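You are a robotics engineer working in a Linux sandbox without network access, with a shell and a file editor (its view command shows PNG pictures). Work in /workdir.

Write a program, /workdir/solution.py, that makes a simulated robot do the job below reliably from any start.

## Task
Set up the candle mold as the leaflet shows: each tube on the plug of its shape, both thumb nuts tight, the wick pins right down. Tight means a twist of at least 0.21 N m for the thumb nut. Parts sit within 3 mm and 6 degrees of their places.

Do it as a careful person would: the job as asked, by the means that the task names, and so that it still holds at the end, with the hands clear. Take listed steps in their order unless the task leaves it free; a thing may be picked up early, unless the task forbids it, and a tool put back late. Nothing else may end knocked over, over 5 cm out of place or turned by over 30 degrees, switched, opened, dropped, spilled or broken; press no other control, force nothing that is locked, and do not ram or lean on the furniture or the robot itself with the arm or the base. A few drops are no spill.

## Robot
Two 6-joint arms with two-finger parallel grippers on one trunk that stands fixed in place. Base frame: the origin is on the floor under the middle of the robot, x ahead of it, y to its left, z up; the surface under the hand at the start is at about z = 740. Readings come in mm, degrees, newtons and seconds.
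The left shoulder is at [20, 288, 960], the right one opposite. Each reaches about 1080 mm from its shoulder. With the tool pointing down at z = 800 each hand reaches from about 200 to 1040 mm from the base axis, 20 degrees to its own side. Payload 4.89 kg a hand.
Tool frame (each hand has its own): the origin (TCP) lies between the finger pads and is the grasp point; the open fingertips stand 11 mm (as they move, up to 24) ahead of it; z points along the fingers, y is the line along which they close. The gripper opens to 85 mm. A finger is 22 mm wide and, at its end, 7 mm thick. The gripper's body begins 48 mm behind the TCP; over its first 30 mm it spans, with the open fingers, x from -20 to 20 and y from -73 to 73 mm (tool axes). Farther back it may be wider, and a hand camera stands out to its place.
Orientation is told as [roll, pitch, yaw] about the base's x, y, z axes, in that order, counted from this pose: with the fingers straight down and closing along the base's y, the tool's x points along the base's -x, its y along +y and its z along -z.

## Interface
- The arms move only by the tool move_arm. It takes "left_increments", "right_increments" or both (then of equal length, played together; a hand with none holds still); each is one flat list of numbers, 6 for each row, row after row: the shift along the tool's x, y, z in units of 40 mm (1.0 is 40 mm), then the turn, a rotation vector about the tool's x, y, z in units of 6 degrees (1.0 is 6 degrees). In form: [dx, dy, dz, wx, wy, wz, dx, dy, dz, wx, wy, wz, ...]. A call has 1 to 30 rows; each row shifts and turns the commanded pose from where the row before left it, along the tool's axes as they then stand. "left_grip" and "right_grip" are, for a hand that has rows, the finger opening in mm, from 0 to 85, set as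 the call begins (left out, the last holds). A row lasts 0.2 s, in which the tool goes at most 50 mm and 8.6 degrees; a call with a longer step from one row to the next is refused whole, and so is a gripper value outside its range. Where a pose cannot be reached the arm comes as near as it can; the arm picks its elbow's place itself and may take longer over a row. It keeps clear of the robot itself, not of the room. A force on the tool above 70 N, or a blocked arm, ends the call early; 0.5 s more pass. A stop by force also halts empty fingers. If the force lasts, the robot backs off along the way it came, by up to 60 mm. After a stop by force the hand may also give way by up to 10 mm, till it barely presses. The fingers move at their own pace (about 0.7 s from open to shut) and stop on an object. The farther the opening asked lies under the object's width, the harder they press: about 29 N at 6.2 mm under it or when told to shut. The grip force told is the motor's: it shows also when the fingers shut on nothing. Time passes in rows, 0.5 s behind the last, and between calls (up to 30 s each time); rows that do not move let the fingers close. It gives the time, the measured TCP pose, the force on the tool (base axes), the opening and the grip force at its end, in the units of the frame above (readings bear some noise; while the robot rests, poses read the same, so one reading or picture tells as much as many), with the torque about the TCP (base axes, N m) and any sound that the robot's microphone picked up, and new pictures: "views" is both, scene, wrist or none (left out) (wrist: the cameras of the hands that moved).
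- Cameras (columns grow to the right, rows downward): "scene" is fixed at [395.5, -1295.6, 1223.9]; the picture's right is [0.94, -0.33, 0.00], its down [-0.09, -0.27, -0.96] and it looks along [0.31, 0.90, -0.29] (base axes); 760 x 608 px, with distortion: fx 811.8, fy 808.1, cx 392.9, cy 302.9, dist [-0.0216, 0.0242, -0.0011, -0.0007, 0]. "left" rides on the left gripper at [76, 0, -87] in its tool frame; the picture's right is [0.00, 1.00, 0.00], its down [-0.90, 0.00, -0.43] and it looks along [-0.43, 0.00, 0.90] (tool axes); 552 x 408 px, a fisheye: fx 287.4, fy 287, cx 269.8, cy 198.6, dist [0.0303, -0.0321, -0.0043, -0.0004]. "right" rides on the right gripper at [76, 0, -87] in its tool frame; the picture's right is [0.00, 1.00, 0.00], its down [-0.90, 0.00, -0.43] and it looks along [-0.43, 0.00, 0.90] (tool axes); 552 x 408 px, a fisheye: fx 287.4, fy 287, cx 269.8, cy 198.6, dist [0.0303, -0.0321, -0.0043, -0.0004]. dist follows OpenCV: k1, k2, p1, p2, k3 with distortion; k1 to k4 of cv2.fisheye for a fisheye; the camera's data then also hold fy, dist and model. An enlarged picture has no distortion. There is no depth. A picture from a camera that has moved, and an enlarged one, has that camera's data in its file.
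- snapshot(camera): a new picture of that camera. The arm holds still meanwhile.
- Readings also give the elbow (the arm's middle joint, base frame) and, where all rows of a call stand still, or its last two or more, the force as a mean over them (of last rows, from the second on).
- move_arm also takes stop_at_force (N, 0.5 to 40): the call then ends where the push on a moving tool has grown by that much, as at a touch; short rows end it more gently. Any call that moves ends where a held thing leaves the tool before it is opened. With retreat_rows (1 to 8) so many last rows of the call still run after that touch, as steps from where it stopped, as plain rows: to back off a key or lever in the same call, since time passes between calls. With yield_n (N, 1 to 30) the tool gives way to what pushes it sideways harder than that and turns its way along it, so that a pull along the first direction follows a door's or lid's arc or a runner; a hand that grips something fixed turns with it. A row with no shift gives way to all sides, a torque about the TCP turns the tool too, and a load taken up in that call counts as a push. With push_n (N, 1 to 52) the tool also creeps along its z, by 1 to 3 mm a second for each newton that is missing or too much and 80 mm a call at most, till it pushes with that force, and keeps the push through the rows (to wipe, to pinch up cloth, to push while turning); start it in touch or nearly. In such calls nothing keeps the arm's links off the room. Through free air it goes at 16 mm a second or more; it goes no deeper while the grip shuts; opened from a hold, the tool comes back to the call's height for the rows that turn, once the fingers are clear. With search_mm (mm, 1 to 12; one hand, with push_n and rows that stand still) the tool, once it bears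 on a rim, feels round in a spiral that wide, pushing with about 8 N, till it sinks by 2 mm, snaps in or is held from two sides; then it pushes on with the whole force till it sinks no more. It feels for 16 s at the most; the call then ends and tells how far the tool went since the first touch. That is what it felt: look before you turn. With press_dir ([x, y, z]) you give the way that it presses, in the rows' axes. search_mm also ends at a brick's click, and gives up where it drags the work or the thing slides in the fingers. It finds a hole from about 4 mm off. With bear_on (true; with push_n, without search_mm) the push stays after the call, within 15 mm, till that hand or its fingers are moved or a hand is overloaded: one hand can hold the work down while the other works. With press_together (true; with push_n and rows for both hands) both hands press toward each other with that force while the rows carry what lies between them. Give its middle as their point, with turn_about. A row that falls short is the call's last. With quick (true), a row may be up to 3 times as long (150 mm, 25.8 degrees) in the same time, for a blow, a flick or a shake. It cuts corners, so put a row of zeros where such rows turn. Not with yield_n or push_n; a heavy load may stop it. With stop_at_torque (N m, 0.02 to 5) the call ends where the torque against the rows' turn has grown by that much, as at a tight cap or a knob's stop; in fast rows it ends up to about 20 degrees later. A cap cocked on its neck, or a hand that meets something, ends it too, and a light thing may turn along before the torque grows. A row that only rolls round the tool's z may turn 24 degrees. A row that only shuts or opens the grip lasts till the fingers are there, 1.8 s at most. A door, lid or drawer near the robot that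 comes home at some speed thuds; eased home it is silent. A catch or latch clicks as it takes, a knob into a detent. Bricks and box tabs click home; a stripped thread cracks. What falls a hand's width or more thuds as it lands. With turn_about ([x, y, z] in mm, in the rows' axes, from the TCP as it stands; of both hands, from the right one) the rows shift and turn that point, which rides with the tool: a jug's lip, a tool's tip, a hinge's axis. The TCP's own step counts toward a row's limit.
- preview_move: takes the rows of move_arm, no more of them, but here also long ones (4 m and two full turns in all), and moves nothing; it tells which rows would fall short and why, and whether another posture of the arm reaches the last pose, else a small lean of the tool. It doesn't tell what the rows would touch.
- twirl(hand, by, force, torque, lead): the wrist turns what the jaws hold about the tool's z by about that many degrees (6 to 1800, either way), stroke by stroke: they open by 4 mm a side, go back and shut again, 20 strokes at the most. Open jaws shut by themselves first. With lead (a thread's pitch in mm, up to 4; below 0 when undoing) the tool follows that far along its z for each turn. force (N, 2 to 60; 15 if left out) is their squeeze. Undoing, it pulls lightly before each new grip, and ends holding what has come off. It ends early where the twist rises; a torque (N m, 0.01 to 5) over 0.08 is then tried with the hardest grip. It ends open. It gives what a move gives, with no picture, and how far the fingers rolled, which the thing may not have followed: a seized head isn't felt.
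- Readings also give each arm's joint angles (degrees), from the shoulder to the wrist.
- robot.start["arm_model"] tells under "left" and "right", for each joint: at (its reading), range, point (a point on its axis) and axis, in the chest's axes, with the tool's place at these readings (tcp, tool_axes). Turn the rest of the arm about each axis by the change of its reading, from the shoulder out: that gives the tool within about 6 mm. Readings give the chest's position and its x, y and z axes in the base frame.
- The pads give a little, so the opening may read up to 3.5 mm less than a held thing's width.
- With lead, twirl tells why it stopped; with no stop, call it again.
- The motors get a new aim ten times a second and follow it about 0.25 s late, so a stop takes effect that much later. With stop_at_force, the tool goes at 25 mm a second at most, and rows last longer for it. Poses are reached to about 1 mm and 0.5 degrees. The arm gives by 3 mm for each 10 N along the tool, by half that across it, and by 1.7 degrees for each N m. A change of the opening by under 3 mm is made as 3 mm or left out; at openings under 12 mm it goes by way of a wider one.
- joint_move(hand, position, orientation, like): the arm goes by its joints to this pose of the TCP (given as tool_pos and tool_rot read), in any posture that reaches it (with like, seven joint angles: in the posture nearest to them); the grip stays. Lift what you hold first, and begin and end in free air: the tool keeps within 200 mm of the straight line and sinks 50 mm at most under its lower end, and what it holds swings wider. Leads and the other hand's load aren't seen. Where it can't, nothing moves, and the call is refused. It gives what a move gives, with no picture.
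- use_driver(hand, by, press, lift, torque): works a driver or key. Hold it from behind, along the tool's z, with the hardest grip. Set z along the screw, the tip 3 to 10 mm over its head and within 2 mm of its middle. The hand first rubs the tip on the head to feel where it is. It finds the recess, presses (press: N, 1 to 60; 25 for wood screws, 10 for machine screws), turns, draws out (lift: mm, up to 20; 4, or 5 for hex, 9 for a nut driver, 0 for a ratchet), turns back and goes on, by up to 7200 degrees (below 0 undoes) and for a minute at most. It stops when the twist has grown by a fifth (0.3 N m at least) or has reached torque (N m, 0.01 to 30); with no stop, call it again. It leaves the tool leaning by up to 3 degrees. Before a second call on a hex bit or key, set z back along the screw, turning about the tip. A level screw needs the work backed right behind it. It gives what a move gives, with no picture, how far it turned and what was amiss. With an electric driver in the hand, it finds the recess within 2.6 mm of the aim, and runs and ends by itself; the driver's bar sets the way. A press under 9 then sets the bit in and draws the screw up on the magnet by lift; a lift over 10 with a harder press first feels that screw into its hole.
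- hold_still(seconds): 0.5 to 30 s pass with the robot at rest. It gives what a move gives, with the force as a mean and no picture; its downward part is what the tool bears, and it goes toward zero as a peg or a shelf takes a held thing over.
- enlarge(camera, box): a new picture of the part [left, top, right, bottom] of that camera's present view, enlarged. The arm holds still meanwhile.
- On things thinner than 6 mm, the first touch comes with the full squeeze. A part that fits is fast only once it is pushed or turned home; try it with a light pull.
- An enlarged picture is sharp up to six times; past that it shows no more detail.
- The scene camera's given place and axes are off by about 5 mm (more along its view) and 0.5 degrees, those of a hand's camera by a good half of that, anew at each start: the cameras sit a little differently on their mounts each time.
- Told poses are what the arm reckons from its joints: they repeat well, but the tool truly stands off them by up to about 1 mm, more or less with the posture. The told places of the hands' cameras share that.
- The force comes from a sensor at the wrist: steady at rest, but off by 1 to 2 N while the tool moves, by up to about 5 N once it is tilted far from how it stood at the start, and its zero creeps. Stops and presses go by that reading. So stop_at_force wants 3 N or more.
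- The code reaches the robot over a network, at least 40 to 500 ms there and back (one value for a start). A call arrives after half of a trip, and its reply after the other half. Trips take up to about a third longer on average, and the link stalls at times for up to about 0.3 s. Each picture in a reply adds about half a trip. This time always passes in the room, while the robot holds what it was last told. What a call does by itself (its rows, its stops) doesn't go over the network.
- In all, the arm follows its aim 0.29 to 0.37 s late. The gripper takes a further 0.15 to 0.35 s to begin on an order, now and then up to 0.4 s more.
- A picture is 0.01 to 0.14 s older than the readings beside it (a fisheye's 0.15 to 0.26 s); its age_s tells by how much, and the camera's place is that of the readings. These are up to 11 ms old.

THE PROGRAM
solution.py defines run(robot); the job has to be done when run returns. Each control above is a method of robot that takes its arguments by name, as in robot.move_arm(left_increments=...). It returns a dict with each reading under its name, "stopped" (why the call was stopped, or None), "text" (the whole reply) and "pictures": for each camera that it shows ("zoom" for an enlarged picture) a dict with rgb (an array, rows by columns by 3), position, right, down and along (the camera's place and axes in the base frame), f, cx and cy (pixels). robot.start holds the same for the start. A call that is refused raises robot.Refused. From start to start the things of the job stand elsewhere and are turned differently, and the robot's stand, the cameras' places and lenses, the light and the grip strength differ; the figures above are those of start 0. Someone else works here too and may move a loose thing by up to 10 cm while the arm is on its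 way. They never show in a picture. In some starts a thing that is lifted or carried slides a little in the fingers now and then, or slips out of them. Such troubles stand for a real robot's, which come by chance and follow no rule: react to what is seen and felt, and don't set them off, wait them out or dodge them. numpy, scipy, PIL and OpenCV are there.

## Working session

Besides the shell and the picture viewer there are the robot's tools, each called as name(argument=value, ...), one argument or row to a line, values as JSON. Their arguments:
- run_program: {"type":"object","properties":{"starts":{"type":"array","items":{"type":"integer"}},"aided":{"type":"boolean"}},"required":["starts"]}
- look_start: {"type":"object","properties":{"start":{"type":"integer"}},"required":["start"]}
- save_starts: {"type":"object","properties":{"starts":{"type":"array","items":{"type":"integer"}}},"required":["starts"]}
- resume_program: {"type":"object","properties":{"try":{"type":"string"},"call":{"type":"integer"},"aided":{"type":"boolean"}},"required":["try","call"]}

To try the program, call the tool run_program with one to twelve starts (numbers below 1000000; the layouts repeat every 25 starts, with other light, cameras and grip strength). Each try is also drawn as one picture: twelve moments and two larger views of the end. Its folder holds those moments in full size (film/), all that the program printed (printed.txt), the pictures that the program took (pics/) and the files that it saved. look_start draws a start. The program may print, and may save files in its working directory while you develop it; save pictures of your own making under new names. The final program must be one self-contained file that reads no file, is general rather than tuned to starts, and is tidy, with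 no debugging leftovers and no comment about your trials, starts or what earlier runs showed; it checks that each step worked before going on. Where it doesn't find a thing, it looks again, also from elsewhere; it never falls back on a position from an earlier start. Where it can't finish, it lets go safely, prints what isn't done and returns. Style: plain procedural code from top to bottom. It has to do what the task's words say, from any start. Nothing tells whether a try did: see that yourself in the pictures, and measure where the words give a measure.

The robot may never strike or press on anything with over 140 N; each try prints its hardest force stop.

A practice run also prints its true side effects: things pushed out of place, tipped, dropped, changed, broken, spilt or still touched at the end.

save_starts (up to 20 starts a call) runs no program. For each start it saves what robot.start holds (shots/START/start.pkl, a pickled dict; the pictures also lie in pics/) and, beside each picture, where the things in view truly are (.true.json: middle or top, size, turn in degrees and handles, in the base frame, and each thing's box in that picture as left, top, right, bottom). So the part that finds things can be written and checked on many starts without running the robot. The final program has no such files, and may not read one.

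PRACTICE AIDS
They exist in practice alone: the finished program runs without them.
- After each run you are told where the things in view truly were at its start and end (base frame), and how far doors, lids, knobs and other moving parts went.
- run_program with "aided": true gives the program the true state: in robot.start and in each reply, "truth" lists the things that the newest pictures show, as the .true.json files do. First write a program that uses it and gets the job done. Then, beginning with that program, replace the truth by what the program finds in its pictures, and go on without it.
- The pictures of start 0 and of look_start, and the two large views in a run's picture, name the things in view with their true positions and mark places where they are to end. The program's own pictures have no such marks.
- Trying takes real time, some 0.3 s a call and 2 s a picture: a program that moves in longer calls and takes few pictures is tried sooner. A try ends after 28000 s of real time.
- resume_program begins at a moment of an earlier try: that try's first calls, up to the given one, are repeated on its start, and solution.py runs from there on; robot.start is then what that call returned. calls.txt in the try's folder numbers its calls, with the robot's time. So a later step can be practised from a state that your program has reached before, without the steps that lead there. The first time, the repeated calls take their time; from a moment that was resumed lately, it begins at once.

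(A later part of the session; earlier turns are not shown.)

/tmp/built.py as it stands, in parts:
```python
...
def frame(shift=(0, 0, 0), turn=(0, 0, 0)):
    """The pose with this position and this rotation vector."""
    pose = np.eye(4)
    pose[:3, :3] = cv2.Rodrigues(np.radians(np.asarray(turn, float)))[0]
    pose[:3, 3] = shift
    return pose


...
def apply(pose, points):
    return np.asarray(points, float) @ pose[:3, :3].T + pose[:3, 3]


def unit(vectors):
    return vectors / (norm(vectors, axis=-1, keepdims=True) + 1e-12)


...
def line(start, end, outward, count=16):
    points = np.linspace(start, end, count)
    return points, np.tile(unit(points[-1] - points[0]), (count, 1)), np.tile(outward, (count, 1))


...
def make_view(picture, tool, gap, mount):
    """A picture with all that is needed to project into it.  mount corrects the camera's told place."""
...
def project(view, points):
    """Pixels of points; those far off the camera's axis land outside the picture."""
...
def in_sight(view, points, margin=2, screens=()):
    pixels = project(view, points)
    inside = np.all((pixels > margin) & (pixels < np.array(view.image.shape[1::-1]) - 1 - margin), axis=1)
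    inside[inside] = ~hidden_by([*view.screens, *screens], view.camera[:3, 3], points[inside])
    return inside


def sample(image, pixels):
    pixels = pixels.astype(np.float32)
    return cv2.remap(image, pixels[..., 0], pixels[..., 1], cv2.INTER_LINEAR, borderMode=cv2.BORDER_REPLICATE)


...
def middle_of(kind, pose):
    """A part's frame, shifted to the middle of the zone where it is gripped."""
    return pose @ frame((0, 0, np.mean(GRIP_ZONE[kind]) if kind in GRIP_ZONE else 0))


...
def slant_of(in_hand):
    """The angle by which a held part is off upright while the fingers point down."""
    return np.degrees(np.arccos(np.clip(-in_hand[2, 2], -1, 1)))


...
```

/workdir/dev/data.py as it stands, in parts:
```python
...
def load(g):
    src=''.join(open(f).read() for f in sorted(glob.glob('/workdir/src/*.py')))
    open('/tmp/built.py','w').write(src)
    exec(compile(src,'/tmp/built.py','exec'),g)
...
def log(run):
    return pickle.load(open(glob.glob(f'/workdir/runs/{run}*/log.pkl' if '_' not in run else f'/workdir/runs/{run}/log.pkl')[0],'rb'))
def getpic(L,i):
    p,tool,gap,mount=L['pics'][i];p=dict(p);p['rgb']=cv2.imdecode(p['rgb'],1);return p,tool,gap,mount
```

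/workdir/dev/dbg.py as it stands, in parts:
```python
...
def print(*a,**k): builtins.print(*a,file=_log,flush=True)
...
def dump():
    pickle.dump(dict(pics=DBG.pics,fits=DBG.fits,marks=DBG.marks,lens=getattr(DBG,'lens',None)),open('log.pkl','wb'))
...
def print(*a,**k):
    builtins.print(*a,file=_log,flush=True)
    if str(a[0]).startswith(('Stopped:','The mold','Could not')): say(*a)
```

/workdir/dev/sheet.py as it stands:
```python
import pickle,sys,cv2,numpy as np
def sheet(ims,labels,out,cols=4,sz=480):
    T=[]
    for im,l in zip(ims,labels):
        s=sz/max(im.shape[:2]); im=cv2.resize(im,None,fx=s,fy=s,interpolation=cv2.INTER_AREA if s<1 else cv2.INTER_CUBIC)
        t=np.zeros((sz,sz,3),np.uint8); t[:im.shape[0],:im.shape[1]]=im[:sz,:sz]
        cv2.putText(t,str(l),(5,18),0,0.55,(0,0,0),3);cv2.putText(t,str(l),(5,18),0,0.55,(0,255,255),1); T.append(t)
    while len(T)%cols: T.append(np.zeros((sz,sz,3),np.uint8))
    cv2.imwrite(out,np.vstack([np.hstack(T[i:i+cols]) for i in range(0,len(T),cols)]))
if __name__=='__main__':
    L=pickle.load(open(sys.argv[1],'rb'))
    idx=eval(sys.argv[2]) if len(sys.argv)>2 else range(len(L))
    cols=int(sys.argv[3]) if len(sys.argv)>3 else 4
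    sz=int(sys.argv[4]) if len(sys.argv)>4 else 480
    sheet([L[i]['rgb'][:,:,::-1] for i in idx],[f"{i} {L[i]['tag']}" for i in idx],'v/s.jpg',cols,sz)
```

```bash
cd /workdir && cat src/10_head.py src/20_geom.py; cat src/70_plan.py; cat dev/draw.py; ls runs | tail -20
```

```text
"""Set up the pillar candle mold: seal, three tubes, clamp bar, two thumb nuts, three wick pins.

Every part is found in the hand cameras' pictures, measured again once it is in the fingers, and
put in place with guarded moves.  Lengths are in mm, angles in degrees, poses are 4 x 4 matrices.
A part's frame has its origin in the middle of its underside and z along its axis.
"""
from functools import cache
from itertools import permutations
from types import SimpleNamespace

import cv2
import numpy as np
from numpy.linalg import inv, norm
from scipy.linalg import eigvalsh
from scipy.spatial.transform import Rotation

TABLE = 740.0
HANDS = ("right", "left")
OTHER = {"right": "left", "left": "right"}


# ---------------------------------------------------------------- geometry

def frame(shift=(0, 0, 0), turn=(0, 0, 0)):
    """The pose with this position and this rotation vector."""
    pose = np.eye(4)
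    pose[:3, :3] = cv2.Rodrigues(np.radians(np.asarray(turn, float)))[0]
    pose[:3, 3] = shift
    return pose


def turn_of(pose):
    return Rotation.from_matrix(pose[:3, :3]).as_rotvec(degrees=True)


def apply(pose, points):
    return np.asarray(points, float) @ pose[:3, :3].T + pose[:3, 3]


def unit(vectors):
    return vectors / (norm(vectors, axis=-1, keepdims=True) + 1e-12)


def standing(x, y, z, yaw=0.0):
    return frame((x, y, z), (0, 0, yaw))


def pointing_down(x, y, z, yaw=0.0):
    return standing(x, y, z, yaw) @ frame(turn=(0, 180, 0))


def raised(pose, height):
    return frame((0, 0, height)) @ pose


def yaw_of(pose):
    return np.degrees(np.arctan2(pose[1, 0], pose[0, 0]))


def level(pose):
    """The nearest pose that stands flat on the table."""
    return standing(*pose[:2, 3], TABLE, yaw_of(pose))


def lean_of(pose):
    """The angle between a frame's z axis and the vertical line."""
    return np.degrees(np.arccos(min(1.0, abs(pose[2, 2]))))


def fallen(pose):
    return pose[2, 2] < 0.8


def wrap(angle):
    return (angle + 180) % 360 - 180


def box(pose, low, high):
    """A solid block: its middle's pose and its half sizes."""
    low, high = np.asarray(low, float), np.asarray(high, float)
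    return pose @ frame((low + high) / 2), (high - low) / 2


def distance_to(block, points):
    """Signed distance of points from a block."""
    beyond = np.abs(apply(inv(block[0]), points)) - block[1]
    return norm(np.maximum(beyond, 0), axis=-1) + np.minimum(beyond.max(axis=-1), 0)


def bottom_of(blocks):
    return min(pose[2, 3] - abs(pose[2, :3]) @ half for pose, half in blocks)


def hidden_by(blocks, eye, points):
    hidden = np.zeros(len(points), bool)
    for pose, half in blocks:
        local = inv(pose)
        start = apply(local, eye)
        ray = apply(local, points) - start + 1e-9
        a, b = (-half - start) / ray, (half - start) / ray
        enter, leave = np.minimum(a, b).max(axis=1), np.maximum(a, b).min(axis=1)
        hidden |= (enter < leave) & (enter < 1) & (leave > 0)
    return hidden


def fingertip(gap):
    """How far the fingertips stand ahead of the TCP."""
    return float(np.interp(gap, (0, 15, 29, 50, 58, 70, 85), (24, 24.2, 23.7, 21.2, 19.5, 16.3, 11)))


def gripper_blocks(tool, gap):
    """The parts of the gripper that can stand in the hand camera's view."""
    half, tip = gap / 2, fingertip(gap)
    blocks = [box(tool, (-22, -70, -120), (22, 70, -44))]
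    for side in (tool, tool @ frame(turn=(0, 0, 180))):
        blocks.append(box(side, (-12.5, half - 1, -60), (12.5, half + 15, tip + 1.5)))
        blocks.append(box(side, (-22, half - 12, -90), (22, half + 38, tip - 35)))
    return blocks


# ---------------------------------------------------------------- choosing grips

SEAT = {"seal": BASE_TOP, "bar": BASE_TOP + SEAL_PLATE + TUBE_HEIGHT, "nut": 118.0,
        "pin": BASE_TOP + SEAL_PLATE + TUBE_HEIGHT + BAR_HEIGHT + PIN_HEAD - PIN_LENGTH,
        **dict.fromkeys(TUBES, BASE_TOP + SEAL_PLATE)}
ENTRY = {"seal": STUD_TOP, "bar": STUD_TOP, "nut": STUD_TOP, "pin": SEAT["bar"] + BAR_HEIGHT,
         **dict.fromkeys(TUBES, BASE_TOP + SEAL_TOP)}
WIDTH = {"seal": 58.0, "bar": 24.0, "nut": 29.0, "pin": 15.0, **dict.fromkeys(TUBES, 50.0)}
GRIP_ZONE = {"seal": (1.2, SEAL_PLATE), "bar": (2.5, BAR_HEIGHT), "nut": (4.5, NUT_HEIGHT),
             "pin": (PIN_LENGTH - PIN_HEAD + 3, PIN_LENGTH), **dict.fromkeys(TUBES, (45.0, TUBE_HEIGHT))}
PLAY, WRIST_RADIUS = 12.0, 55.0
DETOUR, COLLISION = 40.0, 300.0


def opening(width):
    return min(85.0, width + PLAY)


@cache
def gripper_points(gap):
    """Points on the hand's surface (tool frame) for any opening from this one down by PLAY."""
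    half, tip = gap / 2, fingertip(gap - PLAY)
    slices = [((-11, 11), (half - 4, half + 7), tip), ((-11, 11), (half, half + 13.5), tip - 5),
              ((-11, 11), (half, half + 13.5), tip - 20), ((-14, 14), (half, half + 22), tip - 36),
              ((-19, 19), (half - 10, half + 32), tip - 45), ((-20, 20), (0, max(half + 32, 62)), -48),
              ((-20, 20), (0, max(half + 32, 69)), -62), ((-57, 100), (0, 20), -80), ((-38, 38), (0, 38), -100),
              ((-60, 60), (0, 60), -185)]
    points = []
    for *spans, z in slices:
        xs, ys = (np.linspace(low, high, int((high - low) / (7 if z > -70 else 14)) + 2) for low, high in spans)
        points += [(x, side * y, z) for x in xs for y in ys for side in (1, -1)]
    return np.array(points)


def crowding(hand, tool, width, blocks):
    """A cost that grows as the hand or the wrist comes near things, and is large where it would hit one."""
    points, wrist = apply(tool, gripper_points(opening(width))), posture(hand, tool).wrist
    cost = COLLISION * (min(points[:, 2].min(), wrist[:, 2].min() - WRIST_RADIUS) < TABLE - 2)
    for block in blocks:
        room = distance_to(block, wrist).min() - WRIST_RADIUS
        if distance_to(block, tool[:3, 3]) < 200:
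            room = min(room, distance_to(block, points).min())
        cost += max(0.0, 8 - room) * 0.5 + COLLISION * (room < -1)
    return cost


def strain(hand, tool):
    """A cost that grows as the arm nears the end of its reach or of its last joint."""
    arm = posture(hand, tool)
    return max(0, 30 - arm.spare) / 10 + abs(arm.last_joint) / 200


def room_at(points):
    return sample(state.room, (points[None, :, :2] - WORK_AREA[0]) / CELL)


def obstacles(without):
    """Blocks that the hand has to keep off; as it comes from above, they include the room under overhangs."""
    blocks = solids("base", state.base.pose) + [box(hole, (-28, -28, -6), (28, 28, 30)) for hole in state.pin_holes]
    for part in state.parts:
        if part is not without and part.where in ("table", "mold"):
            blocks += solids(part.kind, part.pose)
            if part.kind == "bar":
                blocks.append(box(part.pose, (-140, -12, TABLE - part.pose[2, 3]), (140, 12, 0)))
            if part.kind == "pin" and not fallen(part.pose):
                blocks.append(box(part.pose, (-7.5, -7.5, 0), (7.5, 7.5, PIN_LENGTH - PIN_HEAD)))
    return blocks


def grip_on(kind, x, spin, tilt, roll=0):
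    """A tool pose in an upright part's frame, with the pads on the part's grip zone."""
    (floor, top), width = GRIP_ZONE[kind], WIDTH[kind]
    pose = pointing_down(0, 0, 0, spin) @ frame(turn=(roll, tilt, 0))
    tip_height = floor + 9 * abs(pose[2, 0]) + 0.3 * width * abs(pose[2, 1])
    middle = np.array([x, 0, min((floor + top) / 2, floor + 15)])
    pose[:3, 3] = middle + pose[:3, 2] * ((middle[2] - tip_height) / -pose[2, 2] - fingertip(width))
    return pose


def grips(kind, pose):
    """The ways to take an upright part: cost, the tool's pose in the part's frame, the width between the pads.

    The thin seal is best taken with the fingertips below it, where there is room for them.
    """
    shifts, rolls = ((0, -20, 20, -35, 35, -60, 60, -80, 80, -100, 100), (0, -4, 4)) if kind in PLATES else ((0,), (0,))
    tilts = (0, -8, -15, -22, -30) if kind == "pin" else (0, -8, 8, -15, 15, -22, 22, -30, 30)
    depths = {0, np.clip(pose[2, 3] - TABLE - 2, 0, 6) * (kind == "seal")}
    return [(abs(x) / 8 + abs(tilt) / 4 + 3 * abs(roll) - depth,
             raised(grip_on(kind, x, spin, tilt, roll), -depth), WIDTH[kind])
            for x in shifts for tilt in tilts for roll in rolls for spin in spins(kind) for depth in depths]


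def sweeps(kind, pose):
    """The ways to begin a sideways push with shut fingers that lays a leaning plate flat, as grips of no width."""
    middle, half = solids(kind, pose)[0]
    breadth, on_edge = abs(inv(level(pose)) @ middle)[1, 1:3] @ half[1:], lean_of(pose) > 60
    height = (middle[2, 3] - half[1] / 3 if on_edge else TABLE + BASE_TOP + 2) + fingertip(0)
    ways = [standing(*middle[:2, 3], height, yaw_of(pose) + side) for side in (0, 180)]
    return [(COLLISION / 2 + abs(x) / 8 - room_at(apply(way, np.linspace(*STUD_ENDS, 7) + (0, 75, 0))).mean(),
             inv(pose) @ way @ pointing_down(x, -breadth - 21, 0, spin), 0)
            for way in ways if on_edge or way[:3, 1] @ pose[:3, 2] * pose[2, 2] > 0
            for x in (0, -30, 30, -60, 60) for spin in range(0, 360, 90)]


def upturned_seal_grip(x, spin, tilt):
    """A deep, leaning grip from the seal's underside; the plugs keep it off the table."""
    return TURNED_OVER @ raised(grip_on("seal", x, spin, tilt), -5)


def fallen_grips(kind, pose):
    """The ways to take a fallen part.  Fingers that lean along it by 45 degrees can turn it up; others only carry it.

    Each hold tells its cost, a point on the part's axis, the heading of the lean, how far back from the
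    point and under it the fingers' lowest corner goes, and the part's width there.
    """
    if kind in PLATES:
        return grips(kind, pose) if pose[2, 2] > 0 else [
            (abs(x) / 8, upturned_seal_grip(x, spin, tilt), WIDTH[kind])
            for x in (-20, 20, -35, 35, -50, 50) for spin in spins(kind) for tilt in (-30, 30)]
    top = np.degrees(np.arctan2(pose[1, 2], pose[0, 2]))
    if kind in TUBES:
        width = 58 if kind == "hex" else 50
        holds = [(29 - back, TUBE_HEIGHT / 2, top + end, back, 16, width) for back in (29, 15) for end in (0, 180)]
        holds += [(DETOUR, TUBE_HEIGHT / 2, top + side, 8, 0, TUBE_HEIGHT) for side in (-90, 90)]
    elif kind == "pin":
        holds = [(0, PIN_LENGTH - PIN_HEAD / 2, top + end, 7, 6, WIDTH[kind]) for end in (0, 180)]
        holds += [(5, along, top + end, 7, 2 + along / 35, 4) for along in (70, 52, 35, 20) for end in (0, 180)]
    elif pose[2, 2] < -0.7:
        holds = [(0, 10, heading, 4, 4.5, WIDTH[kind]) for heading in range(0, 360, 20)]
    else:
        holds = [(0, 10, top, 7, 12, WIDTH[kind])]
        holds += [(DETOUR, NUT_HEIGHT / 2, top + side, 8, -1, NUT_HEIGHT) for side in (-90, 90)]
    return [(cost + lean / 15 * (1 + camera_under / 90) + DETOUR * (lean < 45 and kind != "pin"),
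             inv(pose) @ standing(*apply(pose, (0, 0, along)), heading)
             @ frame((np.interp(lean, (0, 45), (min(back, 11), back)), 0, -under), (0, lean, 0))
             @ pointing_down(-11, 0, fingertip(width), camera_under), width)
            for cost, along, heading, back, under, width in holds
            for lean in (45, 30, 15, 0) for camera_under in (0, 180)]


def spins(kind):
    """The turns about its axis that leave a part's gripped faces as they were."""
    step = {"seal": 180, "bar": 180, "hex": 60, "square": 90}.get(kind, 15)
    return range(0, 360, step)


def place_of(part, spin, height):
    """A part's pose at its place on the mold, turned by spin, with its underside at a height over the base's."""
    x = part.slot
    if part.kind in TUBES:
        x = PLUG_X[part.kind] * np.sign(state.base.pose[:3, 0] @ state.parts[0].pose[:3, 0])
    return state.base.pose @ standing(x, 0, height, spin)


def tips_on(kind, in_hand):
    """The height of the hand's lowest point over the underside of the part that it holds."""
    return apply(inv(in_hand), gripper_points(opening(WIDTH[kind])))[:, 2].min()


def tool_to_seat(part, spin, in_hand):
    """The tool pose at which a part is let go: on its seat, or as near as the fingertips allow."""
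    return place_of(part, spin, SEAT[part.kind] + max(0, -tips_on(part.kind, in_hand))) @ inv(in_hand)


def slant_of(in_hand):
    """The angle by which a held part is off upright while the fingers point down."""
    return np.degrees(np.arccos(np.clip(-in_hand[2, 2], -1, 1)))


def may_be_laid(kind, in_hand):
    return kind != "pin" or slant_of(in_hand) > 38


def placing(hand, part, in_hand):
    """The cost and the spin with which a hand best puts a part that it holds like this in its place.

    The spin is None where the part has to be laid on the table and taken anew.
    """
    best = (DETOUR if may_be_laid(part.kind, in_hand) else np.inf, None)
    off_centre = abs(apply(inv(in_hand), (0, 0, fingertip(WIDTH[part.kind])))[0])
    if part.kind != "pin" and (slant_of(in_hand) > 40 or off_centre > 50):
        return best
    blocks = obstacles(part)
    for spin in spins(part.kind):
        seated = tool_to_seat(part, spin, in_hand)
        hover = place_of(part, spin, ENTRY[part.kind] + 12) @ inv(in_hand)
        if reachable(hand, seated) and reachable(hand, hover):
            cost = strain(hand, hover)
            if cost < best[0]:
                cost += crowding(hand, seated, WIDTH[part.kind], blocks)
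                best = min(best, (cost, spin), key=lambda option: option[0])
    return best


def similar(grip, other):
    return norm(grip[:3, 3] - other[:3, 3]) < 12 and abs(grip[:3, 1] @ other[:3, 1]) > 0.9


def choose_grip(part, hands=HANDS):
    """The best way to take a part and put it in its place; its cost is infinite if there is none."""
    blocks, options = obstacles(part), []
    ways = (fallen_grips if fallen(part.pose) else grips)(part.kind, part.pose)
    if part.kind in PLATES and lean_of(part.pose) > 12:
        ways += sweeps(part.kind, part.pose)
    for cost, grip, width in ways:
        cost += sum(25 for failed in part.failed if similar(grip, failed))
        for hand in hands:
            tool = part.pose @ grip
            if reachable(hand, tool) and reachable(hand, raised(tool, 55), 1):
                options.append(SimpleNamespace(cost=cost + strain(hand, raised(tool, 55)),
                                               hand=hand, grip=grip, width=width))
    best, known = SimpleNamespace(cost=np.inf), {}
    for option in sorted(options, key=lambda option: option.cost):
        if option.cost < best.cost:
            option.cost += crowding(option.hand, part.pose @ option.grip, option.width, blocks)
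        if option.cost < best.cost:
            key = option.hand, *inv(option.grip)[:3, 2:].round(2).flat
            if key not in known:
                known[key] = placing(option.hand, part, inv(option.grip))[0]
            option.cost += known[key]
            best = min(best, option, key=lambda option: option.cost)
    return best


def resting(part, spot):
    """The pose in which a held part can be laid on a spot: as near to upright as the hand can turn it."""
    slant, down = slant_of(part.in_hand), part.in_hand[2, :2]
    if part.kind in PLATES or (part.kind != "pin" and not 53 < slant < 143):
        return spot if slant < 90 else nut_stances(spot)[1]
    step = 360 / SIDES[part.kind] if SIDES.get(part.kind) else 1
    spin = step * round((-90 - np.degrees(np.arctan2(down[1], down[0]))) / step)
    height, along, pitch = {"pin": (5, PIN_LENGTH / 2, -3), "nut": (14, 10, 0)}.get(part.kind, (25, TUBE_HEIGHT / 2, 0))
    return lying(spot, height, along, 0, pitch) @ standing(0, 0, 0, spin)


def choose_spot(part):
    """The tool pose that lays the held part on bare table, where it is handy for the next grip."""
    hand, blocks = part.hand, obstacles(part)
    axis = np.linspace(*STUD_ENDS, 7) if part.kind in PLATES else np.zeros((1, 3))

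    def awkwardness(place):
        room = room_at(apply(place, axis)).min()
        spare = posture(hand, pointing_down(*place[:2, 3], TABLE + 60)).spare
        return (max(0, 110 - room) / 5 + COLLISION * (room < 35) + max(0, 200 - spare) / 10
                + norm(place[:3, 3] - state.base.pose[:3, 3]) / 50)

    places = [standing(*spot, TABLE, yaw) for _, _, spot in peaks(state.room, 45, 60, 40) for yaw in range(0, 360, 30)]
    options = []
    for place in sorted(places, key=awkwardness)[:36]:
        tool = resting(part, place) @ inv(part.in_hand)
        if reachable(hand, tool, 30):
            laid = SimpleNamespace(**{**vars(part), "pose": tool @ part.in_hand, "failed": []})
            cost = awkwardness(place) + strain(hand, tool) + crowding(hand, tool, part.width, blocks)
            options.append((cost + choose_grip(laid).cost, tool))
    return min(options, key=lambda option: option[0], default=(0, part.pose @ inv(part.in_hand)))[1]


def choose_swing(nut):
    """The hand, its pose at the start of a stroke (about the nut's foot) and the stroke that turn a nut best."""
    foot, blocks, options = standing(*nut.pose[:3, 3]), obstacles(nut), []
    for hand in HANDS:
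        middle = posture(hand, pointing_down(*nut.pose[:3, 3])).last_joint
        for tilt in (0, -8, -15, -22, -30):
            for half in range(10, 121 if tilt else 151, 10):
                ends = [grip_on("nut", 0, middle + side * half, tilt) for side in (1, -1)]
                if not all(reachable(hand, raised(foot @ end, 12))
                           and crowding(hand, foot @ end, nut.width, blocks) < COLLISION for end in ends):
                    break
                merit = half + tilt + (hand == nut.hand) - strain(hand, foot @ ends[0])
                options.append((merit, hand, ends[0], 2 * half))
    if not options:
        raise Trouble("a nut is out of reach")
    return max(options, key=lambda option: option[0])[1:]
import sys;sys.path.insert(0,'/workdir/dev')
from data import *
from sheet import sheet
load(globals())
def overlay(view,kind,pose,screens=(),size=520,crop=True):
    im=np.clip(view.image,0,255).astype(np.uint8)[:,:,::-1]
    e=find_edges(view,kind,pose,.6,screens)
    if e is None: return im
    u=project(view,e.points);lo=np.maximum(u.min(0)-12,0).astype(int);hi=(u.max(0)+12).astype(int)
    if not crop: lo=np.array([0,0]);hi=np.array(im.shape[1::-1])
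    im=im[lo[1]:hi[1],lo[0]:hi[0]];k=size/max(im.shape[:2]);im=cv2.resize(im,None,fx=k,fy=k,interpolation=cv2.INTER_CUBIC)
    j=np.arange(len(u)),(e.clarity/(1+(e.offset/(.1+.5*e.grain[:,None]))**2)**2).argmax(1)
    for p,o,g,c in zip((u-lo+.5)*k,e.offset[j],e.grain,e.clarity[j]):
        cv2.circle(im,(int(p[0]),int(p[1])),1,(0,255,0) if c>0 and abs(o)<.1+.5*g else (255,255,0) if c>0 and abs(o)<.3+1.5*g else (0,0,255),-1)
    return im
if __name__=='__main__':
    L=log(sys.argv[1]);ims=[];lab=[]
    for n in eval(sys.argv[2]):
        F=L['fits'][n]
        for i in F['views']:
            p,tool,gap,mount=getpic(L,i);v=make_view(p,tool,gap,F['mount']@mount)
            ims.append(overlay(v,F['kind'],F['pose'],F['screens'],crop=False));lab.append(f"f{n} p{i} {F['kind']} {F['share']:.2f}")
    sheet(ims,lab,'/workdir/v/s.jpg',min(3,len(ims)),520)
051_start102
051_start103
051_start92
051_start93
051_start94
051_start95
051_start96
051_start97
051_start98
051_start99
052_start101
053_start104
053_start105
053_start106
053_start107
053_start108
053_start109
053_start110
053_start111
054_start107
```

```bash
cd /workdir && cat dev/data.py; cat > dev/t_tip2.py <<'EOF'
import sys;sys.path.insert(0,'dev')
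from draw import *
out=pickle.load(open('/tmp/tip0.pkl','rb'))+pickle.load(open('/tmp/tip1.pkl','rb'))
ims=[];lab=[]
for r,i,po,pn,so,sn in out[:int(sys.argv[2])][int(sys.argv[1]):]:
    L=log(r);v=make_view(*getpic(L,i))
    im=np.clip(v.image,0,255).astype(np.uint8)[:,:,::-1].copy()
    for p,c in((po,(0,0,255)),(pn,(0,255,0))):
        u=project(v,apply(p,[(0,0,0)]))[0];cv2.circle(im,(int(u[0]),int(u[1])),2,c,-1)
    ims.append(im);lab.append(f'{r} {i} {so:.2f} {sn:.2f}');print(r,i,im.shape)
sheet(ims,lab,'v/s.jpg',3,520)
EOF
python3 dev/t_tip2.py 0 9
```

```text
import os;os.environ["OMP_NUM_THREADS"]=os.environ["OPENBLAS_NUM_THREADS"]="1"
import json,pickle,glob,numpy as np,sys,os
np.set_printoptions(suppress=True,linewidth=200,precision=2)
AB={'mold base':'base','mold seal':'seal','clamp bar':'bar','parts rest':'rest','thumb nut':'nut','wick pin':'pin','hexagonal mold tube':'hex','round mold tube':'round','square mold tube':'square'}
def truth(s):
    seen={}
    for c in('scene','left','right'):
        for t in json.load(open(f'/workdir/shots/{s%25}/pics/000_{c}.true.json'))['things']:
            t['kind']=AB.get(t['name'],t['name']); seen[(t['name'],tuple(t['centre']))]=t
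    return list(seen.values())
def survey(s):
    return pickle.load(open(glob.glob(f'/workdir/runs/00[67]_start{s}/log.pkl')[0],'rb'))
STARTS=[s for s in range(25) if s!=12]
def load(g):
    src=''.join(open(f).read() for f in sorted(glob.glob('/workdir/src/*.py')))
    open('/tmp/built.py','w').write(src)
    exec(compile(src,'/tmp/built.py','exec'),g)
import cv2
def log(run):
    return pickle.load(open(glob.glob(f'/workdir/runs/{run}*/log.pkl' if '_' not in run else f'/workdir/runs/{run}/log.pkl')[0],'rb'))
def getpic(L,i):
    p,tool,gap,mount=L['pics'][i];p=dict(p);p['rgb']=cv2.imdecode(p['rgb'],1);return p,tool,gap,mount
051_start94 88 (552, 552, 3)
054_start107 1 (552, 552, 3)
054_start107 3 (552, 552, 3)
054_start107 8 (552, 552, 3)
053_start107 91 (552, 552, 3)
053_start107 93 (552, 552, 3)
053_start107 95 (552, 552, 3)
053_start107 100 (552, 552, 3)
053_start107 104 (552, 552, 3)
```

View /workdir/v/s.jpg

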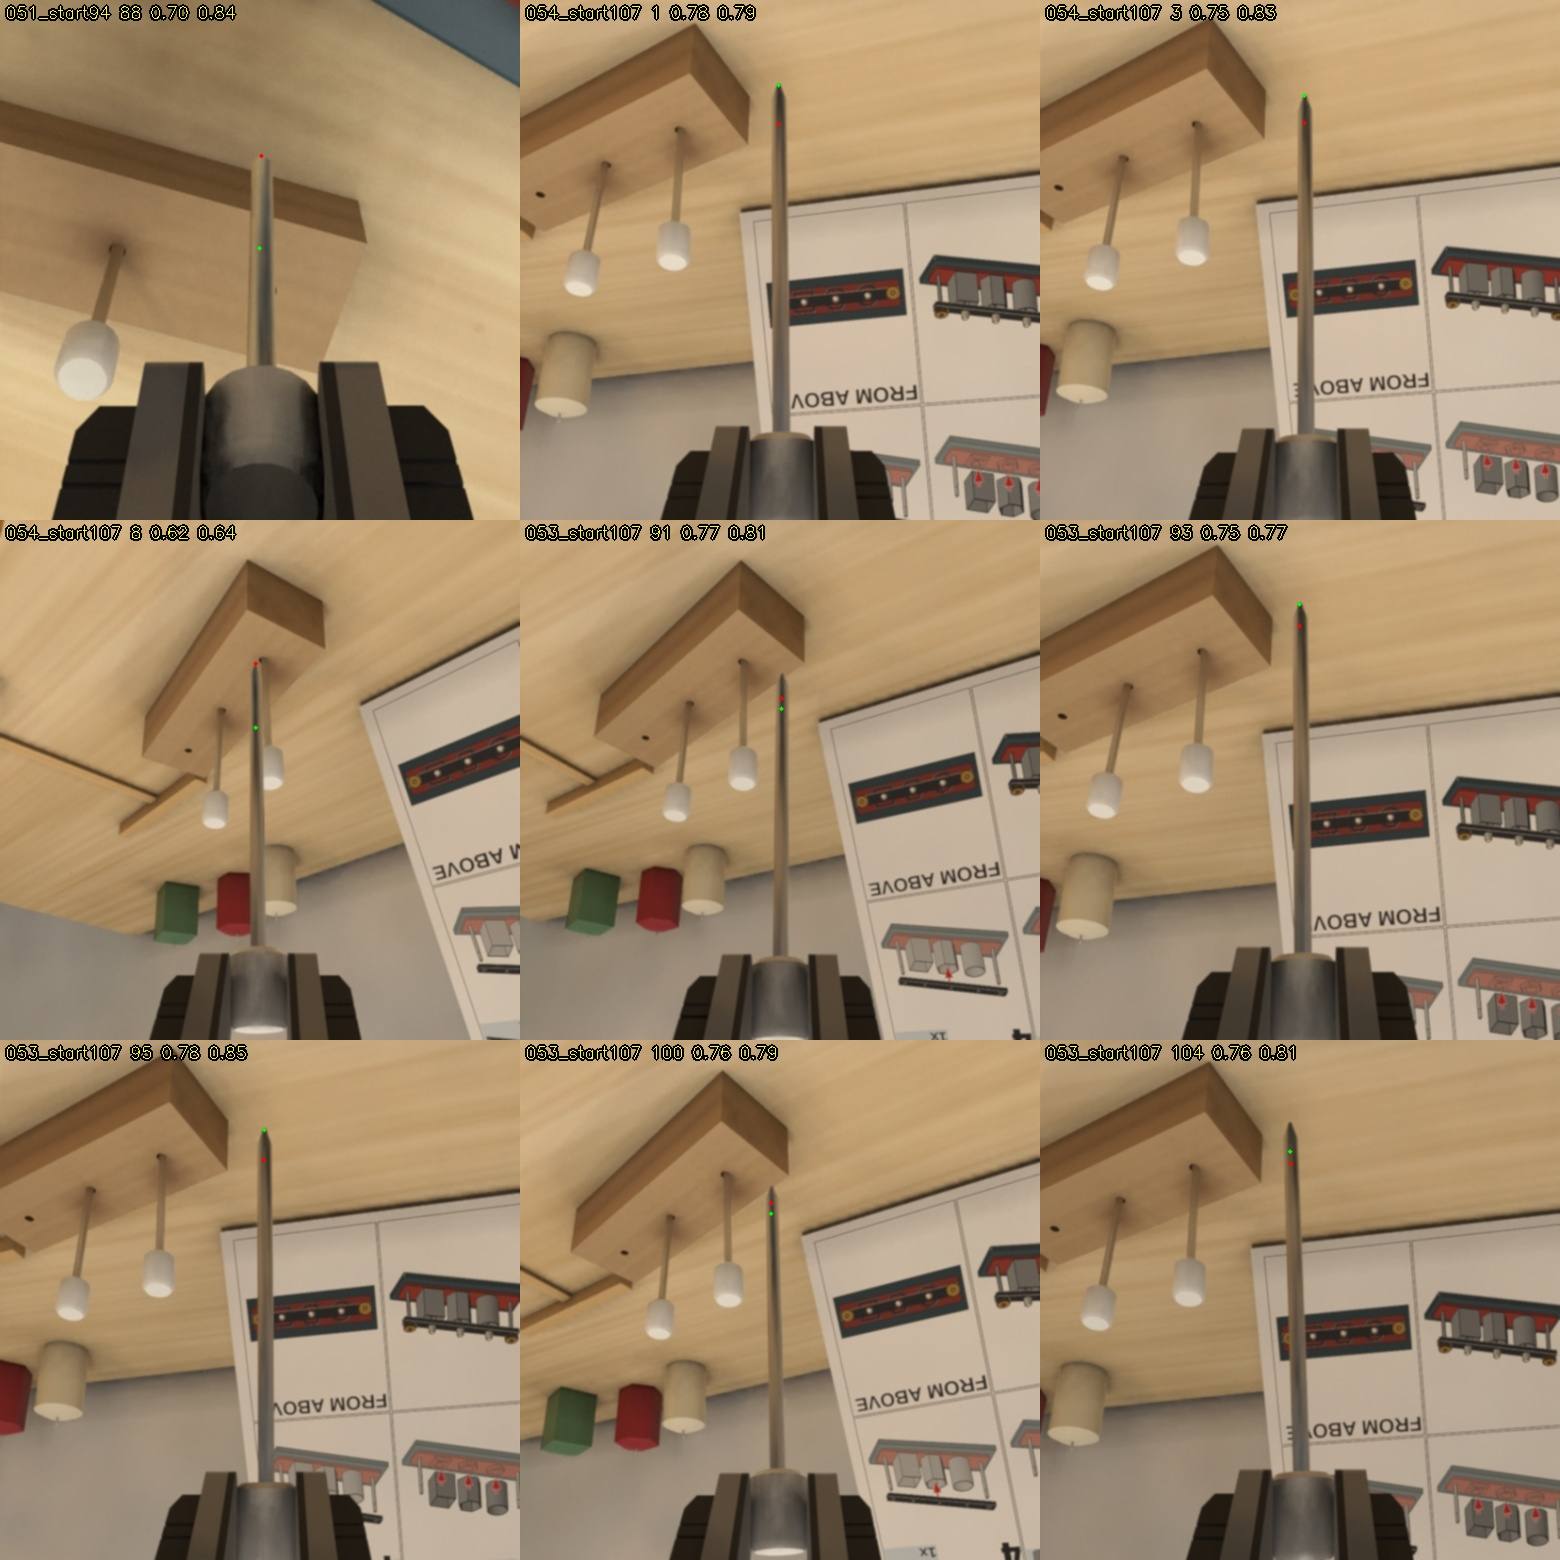

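```bash
cd /workdir && cat > dev/t_tip3.py <<'EOF'
import sys,time;sys.path.insert(0,'dev')
from draw import *
items=[]
for r in sorted(glob.glob('runs/04[5-9]_*')+glob.glob('runs/05[0-4]_*')):
    try: L=log(r[5:])
    except Exception: continue
    by={}
    for n,F in enumerate(L['fits']):
        if F['kind']=='whole pin': by.setdefault((F['views'][0],abs(F['slack'][0]-3)<1e-6 or abs(F['slack'][0]-1.5)<1e-6),[]).append(F)
    for (i,first),Fs in by.items():
        if first: items.append((r[5:],i,L['pics'][i],max(Fs,key=lambda F:F['share'])['pose'],(i,False) in by))
pickle.dump(items,open('/tmp/tipitems.pkl','wb'));print(len(items))
EOF
python3 dev/t_tip3.py
cat > dev/t_tip4.py <<'EOF'
import sys,time;sys.path.insert(0,'dev')
from draw import *
def onto_point(view, pose):
    head = frame(middle_of("pin", pose)[:3, 3])
    across = unit(np.cross(pose[:3, 2], (head - view.camera)[:3, 3]))
    swings = np.array([head @ frame(turn=across * angle) @ inv(head) @ pose for angle in np.arange(-8, 16, 0.1)])
    strips = sample(view.image, project(view, swings[:, None, :3, 3] + np.outer((-3, 3, -1, -0.5, 0, 0.5, 1), across)))
    contrast = norm(strips[:, :2, None] - strips[:, None, 2:], axis=3).min(axis=1).max(axis=1)
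    return swings[np.cumsum(np.minimum(contrast / 25, 1) - 0.5).argmax()],contrast
items=pickle.load(open('/tmp/tipitems.pkl','rb'));res=[]
for r,i,(p,tool,gap,mount),pose,g in items:
    p=dict(p);p['rgb']=cv2.imdecode(p['rgb'],1);v=make_view(p,tool,gap,mount)
    new,c=onto_point(v,pose)
    d=(inv(tool)@new-inv(tool)@pose)[:3,3];d=norm(d)*np.sign(d[0])
    res.append((d,r,i,slant_of(inv(tool)@pose),g))
    im=np.clip(v.image,0,255).astype(np.uint8)[:,:,::-1].copy()
    us=[project(v,q[None,:3,3])[0] for q in(pose,new)]
    for u,col,s in zip(us,((0,0,255),(0,255,0)),(-1,1)): cv2.line(im,(int(u[0]+s*12),int(round(u[1]))),(int(u[0]+s*30),int(round(u[1]))),col,1)
    m=np.mean(us,0).astype(int)+100;im=np.pad(im,((100,100),(100,100),(0,0)));res[-1]+=(im[m[1]-65:m[1]+65,m[0]-65:m[0]+65],)
for nm,sel in(('upright gauge',lambda e:e[3]<35 and e[4]),('upright first',lambda e:e[3]<35 and not e[4]),('slant',lambda e:e[3]>=35)):
    d=np.array([e[0] for e in res if sel(e)]);print(nm,len(d),np.percentile(d,[0,5,25,50,75,95,100]))
sel=eval(sys.argv[1])
res=sorted([e for e in res if sel(e)],key=lambda e:-abs(e[0]))[:48]
sheet([e[5] for e in res],[f'{e[1][1:3]}_{e[1][9:]} {e[2]} {e[0]:.1f} {e[3]:.0f}' for e in res],'v/s.jpg',8,195)
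EOF
python3 dev/t_tip4.py "lambda e:1"
```

```text
203
upright gauge 81 [-0.18 -0.    0.18  0.36  0.36  0.36 21.2 ]
upright first 80 [-8.35 -2.81  0.    0.36  0.36  7.26 16.68]
slant 42 [-0.18  0.18  0.36  5.54 16.09 28.77 28.77]Traceback (most recent call last):
  File "/workdir/dev/t_tip4.py", line 24, in <module>
    sheet([e[5] for e in res],[f'{e[1][1:3]}_{e[1][9:]} {e[2]} {e[0]:.1f} {e[3]:.0f}' for e in res],'v/s.jpg',8,195)
    ~~~~~^^^^^^^^^^^^^^^^^^^^^^^^^^^^^^^^^^^^^^^^^^^^^^^^^^^^^^^^^^^^^^^^^^^^^^^^^^^^^^^^^^^^^^^^^^^^^^^^^^^^^^^^^^^
  File "/workdir/dev/sheet.py", line 5, in sheet
    s=sz/max(im.shape[:2]); im=cv2.resize(im,None,fx=s,fy=s,interpolation=cv2.INTER_AREA if s<1 else cv2.INTER_CUBIC)
                               ~~~~~~~~~~^^^^^^^^^^^^^^^^^^^^^^^^^^^^^^^^^^^^^^^^^^^^^^^^^^^^^^^^^^^^^^^^^^^^^^^^^^^^
cv2.error: OpenCV(4.12.0) /io/opencv/modules/imgproc/src/resize.cpp:4208: error: (-215:Assertion failed) !ssize.empty() in function 'resize'
```

View /workdir/v/s.jpg

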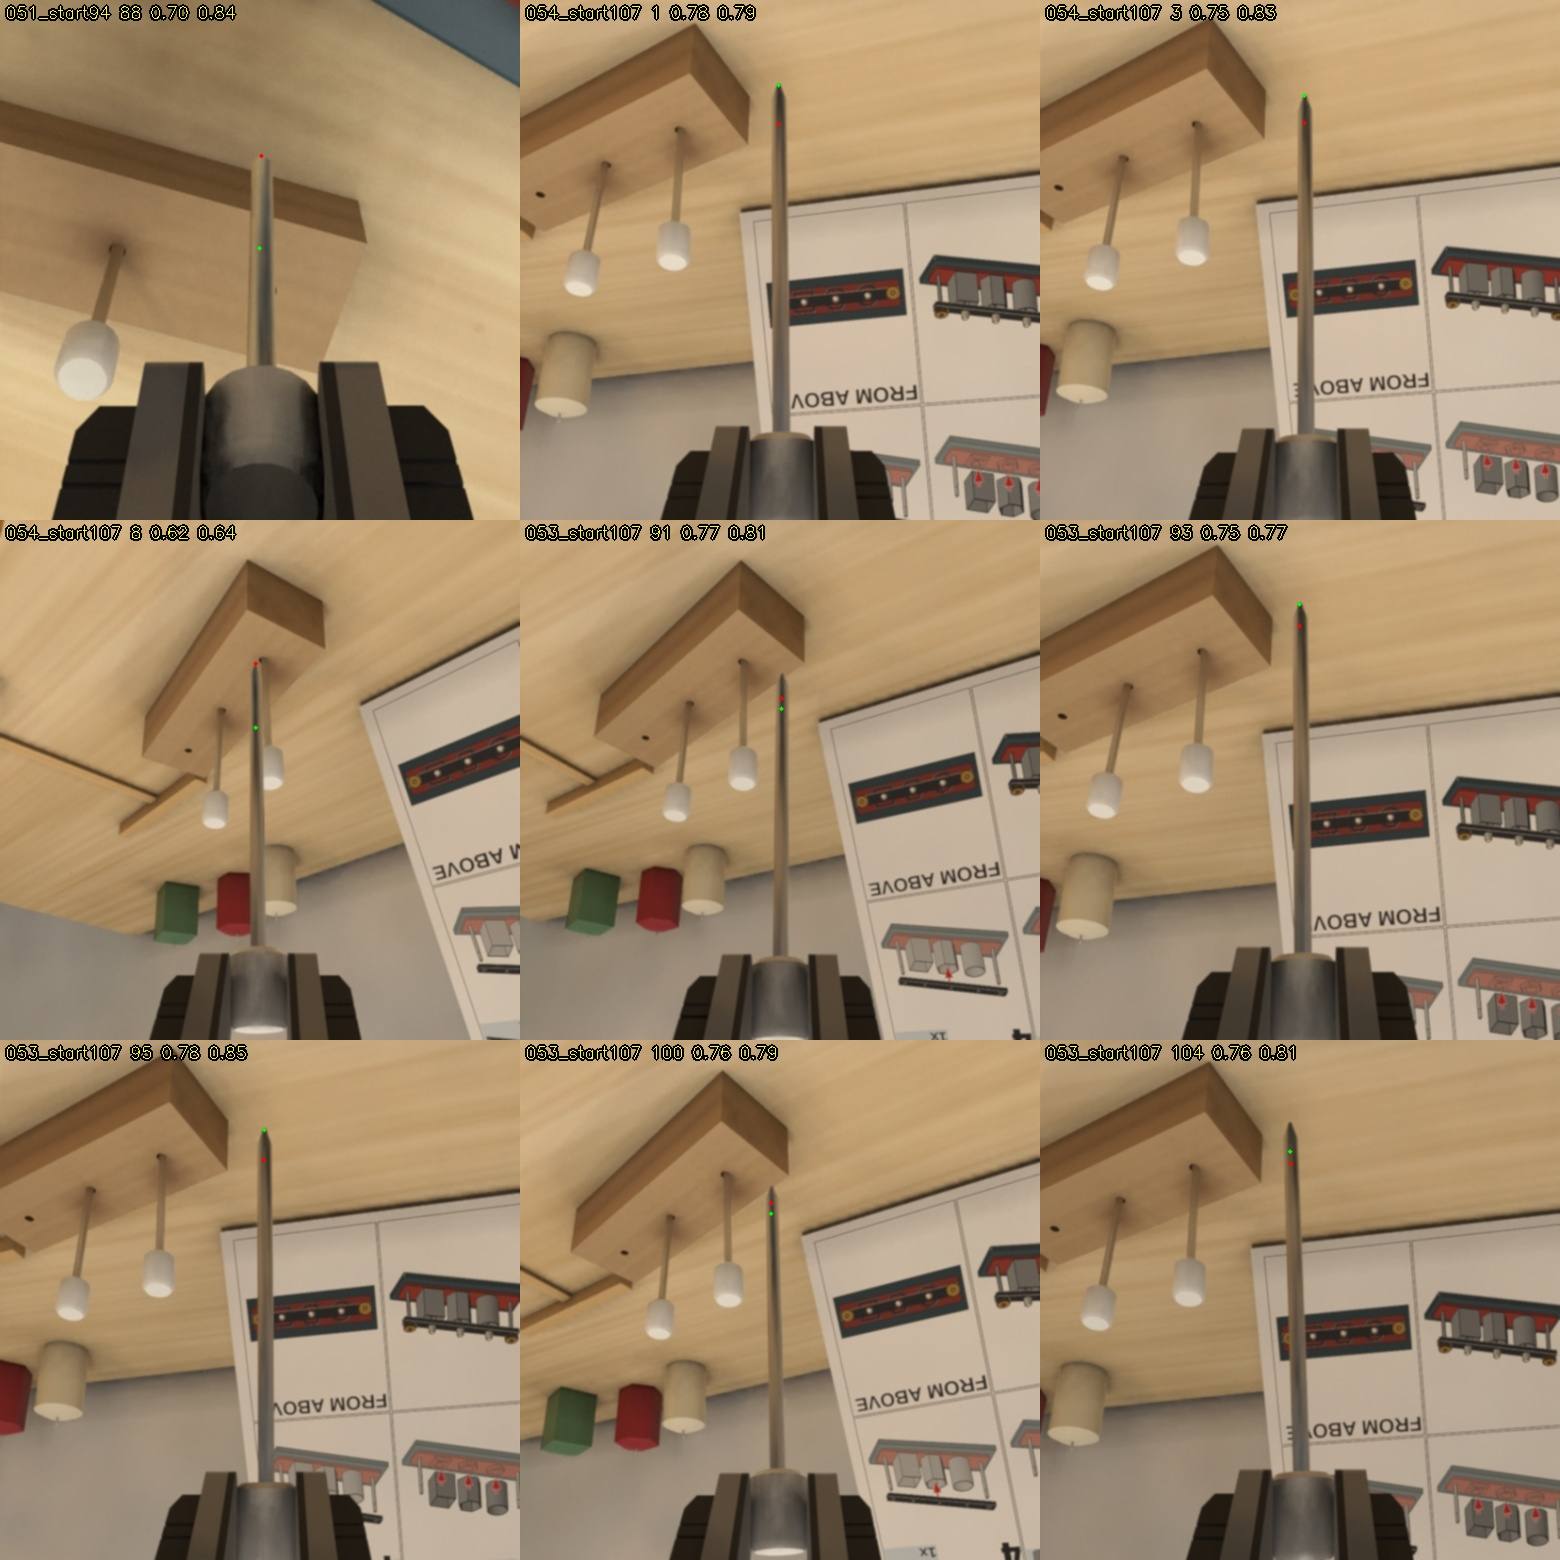

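```bash
cd /workdir && sed -i 's/m=np.mean(us,0).astype(int)+100;/m=np.clip(us[1],0,551).astype(int)+100;/' dev/t_tip4.py && sed -i 's/,8,195)/,8,160)/' dev/t_tip4.py && python3 dev/t_tip4.py "lambda e:1"
```

```text
upright gauge 81 [-0.18 -0.    0.18  0.36  0.36  0.36 21.2 ]
upright first 80 [-8.35 -2.81  0.    0.36  0.36  7.26 16.68]
slant 42 [-0.18  0.18  0.36  5.54 16.09 28.77 28.77]
```

View /workdir/v/s.jpg

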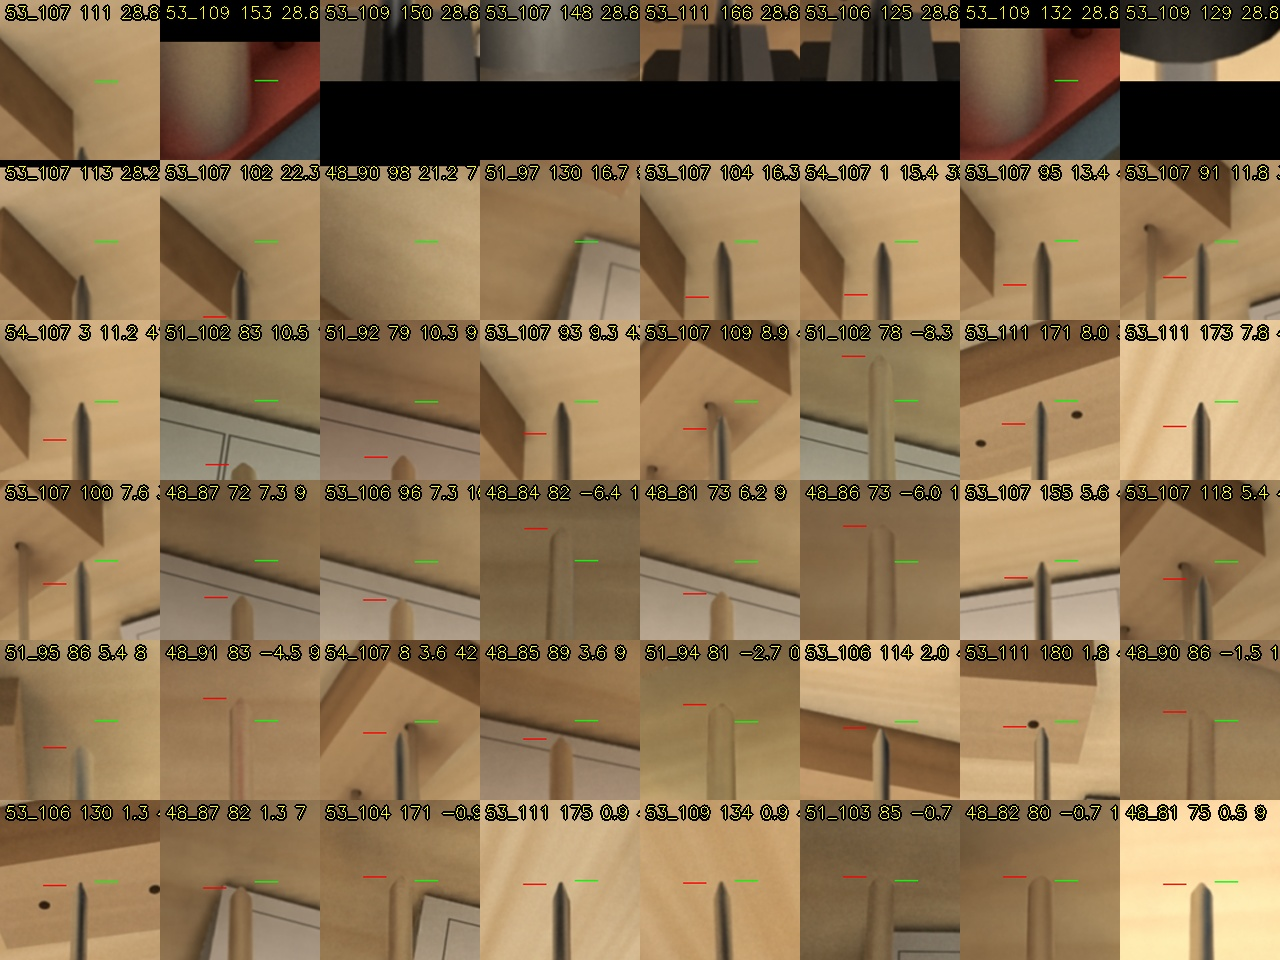

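```bash
cd /workdir && python3 - <<'EOF'
import re
s=open('dev/t_tip4.py').read()
a=s.index('def onto_point');b=s.index('items=')
s=s[:a]+'''def onto_point(view, pose):
    head = frame(middle_of("pin", pose)[:3, 3])
    across = unit(np.cross(pose[:3, 2], (head - view.camera)[:3, 3]))
    swings = np.array([head @ frame(turn=across * angle) @ inv(head) @ pose for angle in np.arange(0, 16, 0.1)])
    strips = sample(view.image, project(view, swings[:, None, :3, 3] + np.outer((-2.5, 2.5, -0.7, 0, 0.7), across)))
    ridge = np.sum((strips[:, 2:] - strips[:, :1]) * (strips[:, 2:] - strips[:, 1:2]), axis=2).max(axis=1)
    contrast = (ridge > 35 ** 2) & in_sight(view, swings[:, :3, 3])
    return swings[np.cumsum(contrast - 0.7).argmax()],contrast
'''+s[b:]
s=s.replace("[:48]","[:32]")
open('dev/t_tip4.py','w').write(s)
EOF
python3 dev/t_tip4.py "lambda e:1"
```

```text
upright gauge 81 [0.   0.   0.   0.18 0.18 0.36 0.36]
upright first 80 [ 0.    0.    0.    0.    0.18  0.36 11.43]
slant 42 [ 0.    0.    0.    0.18  7.71 15.13 17.59]
```

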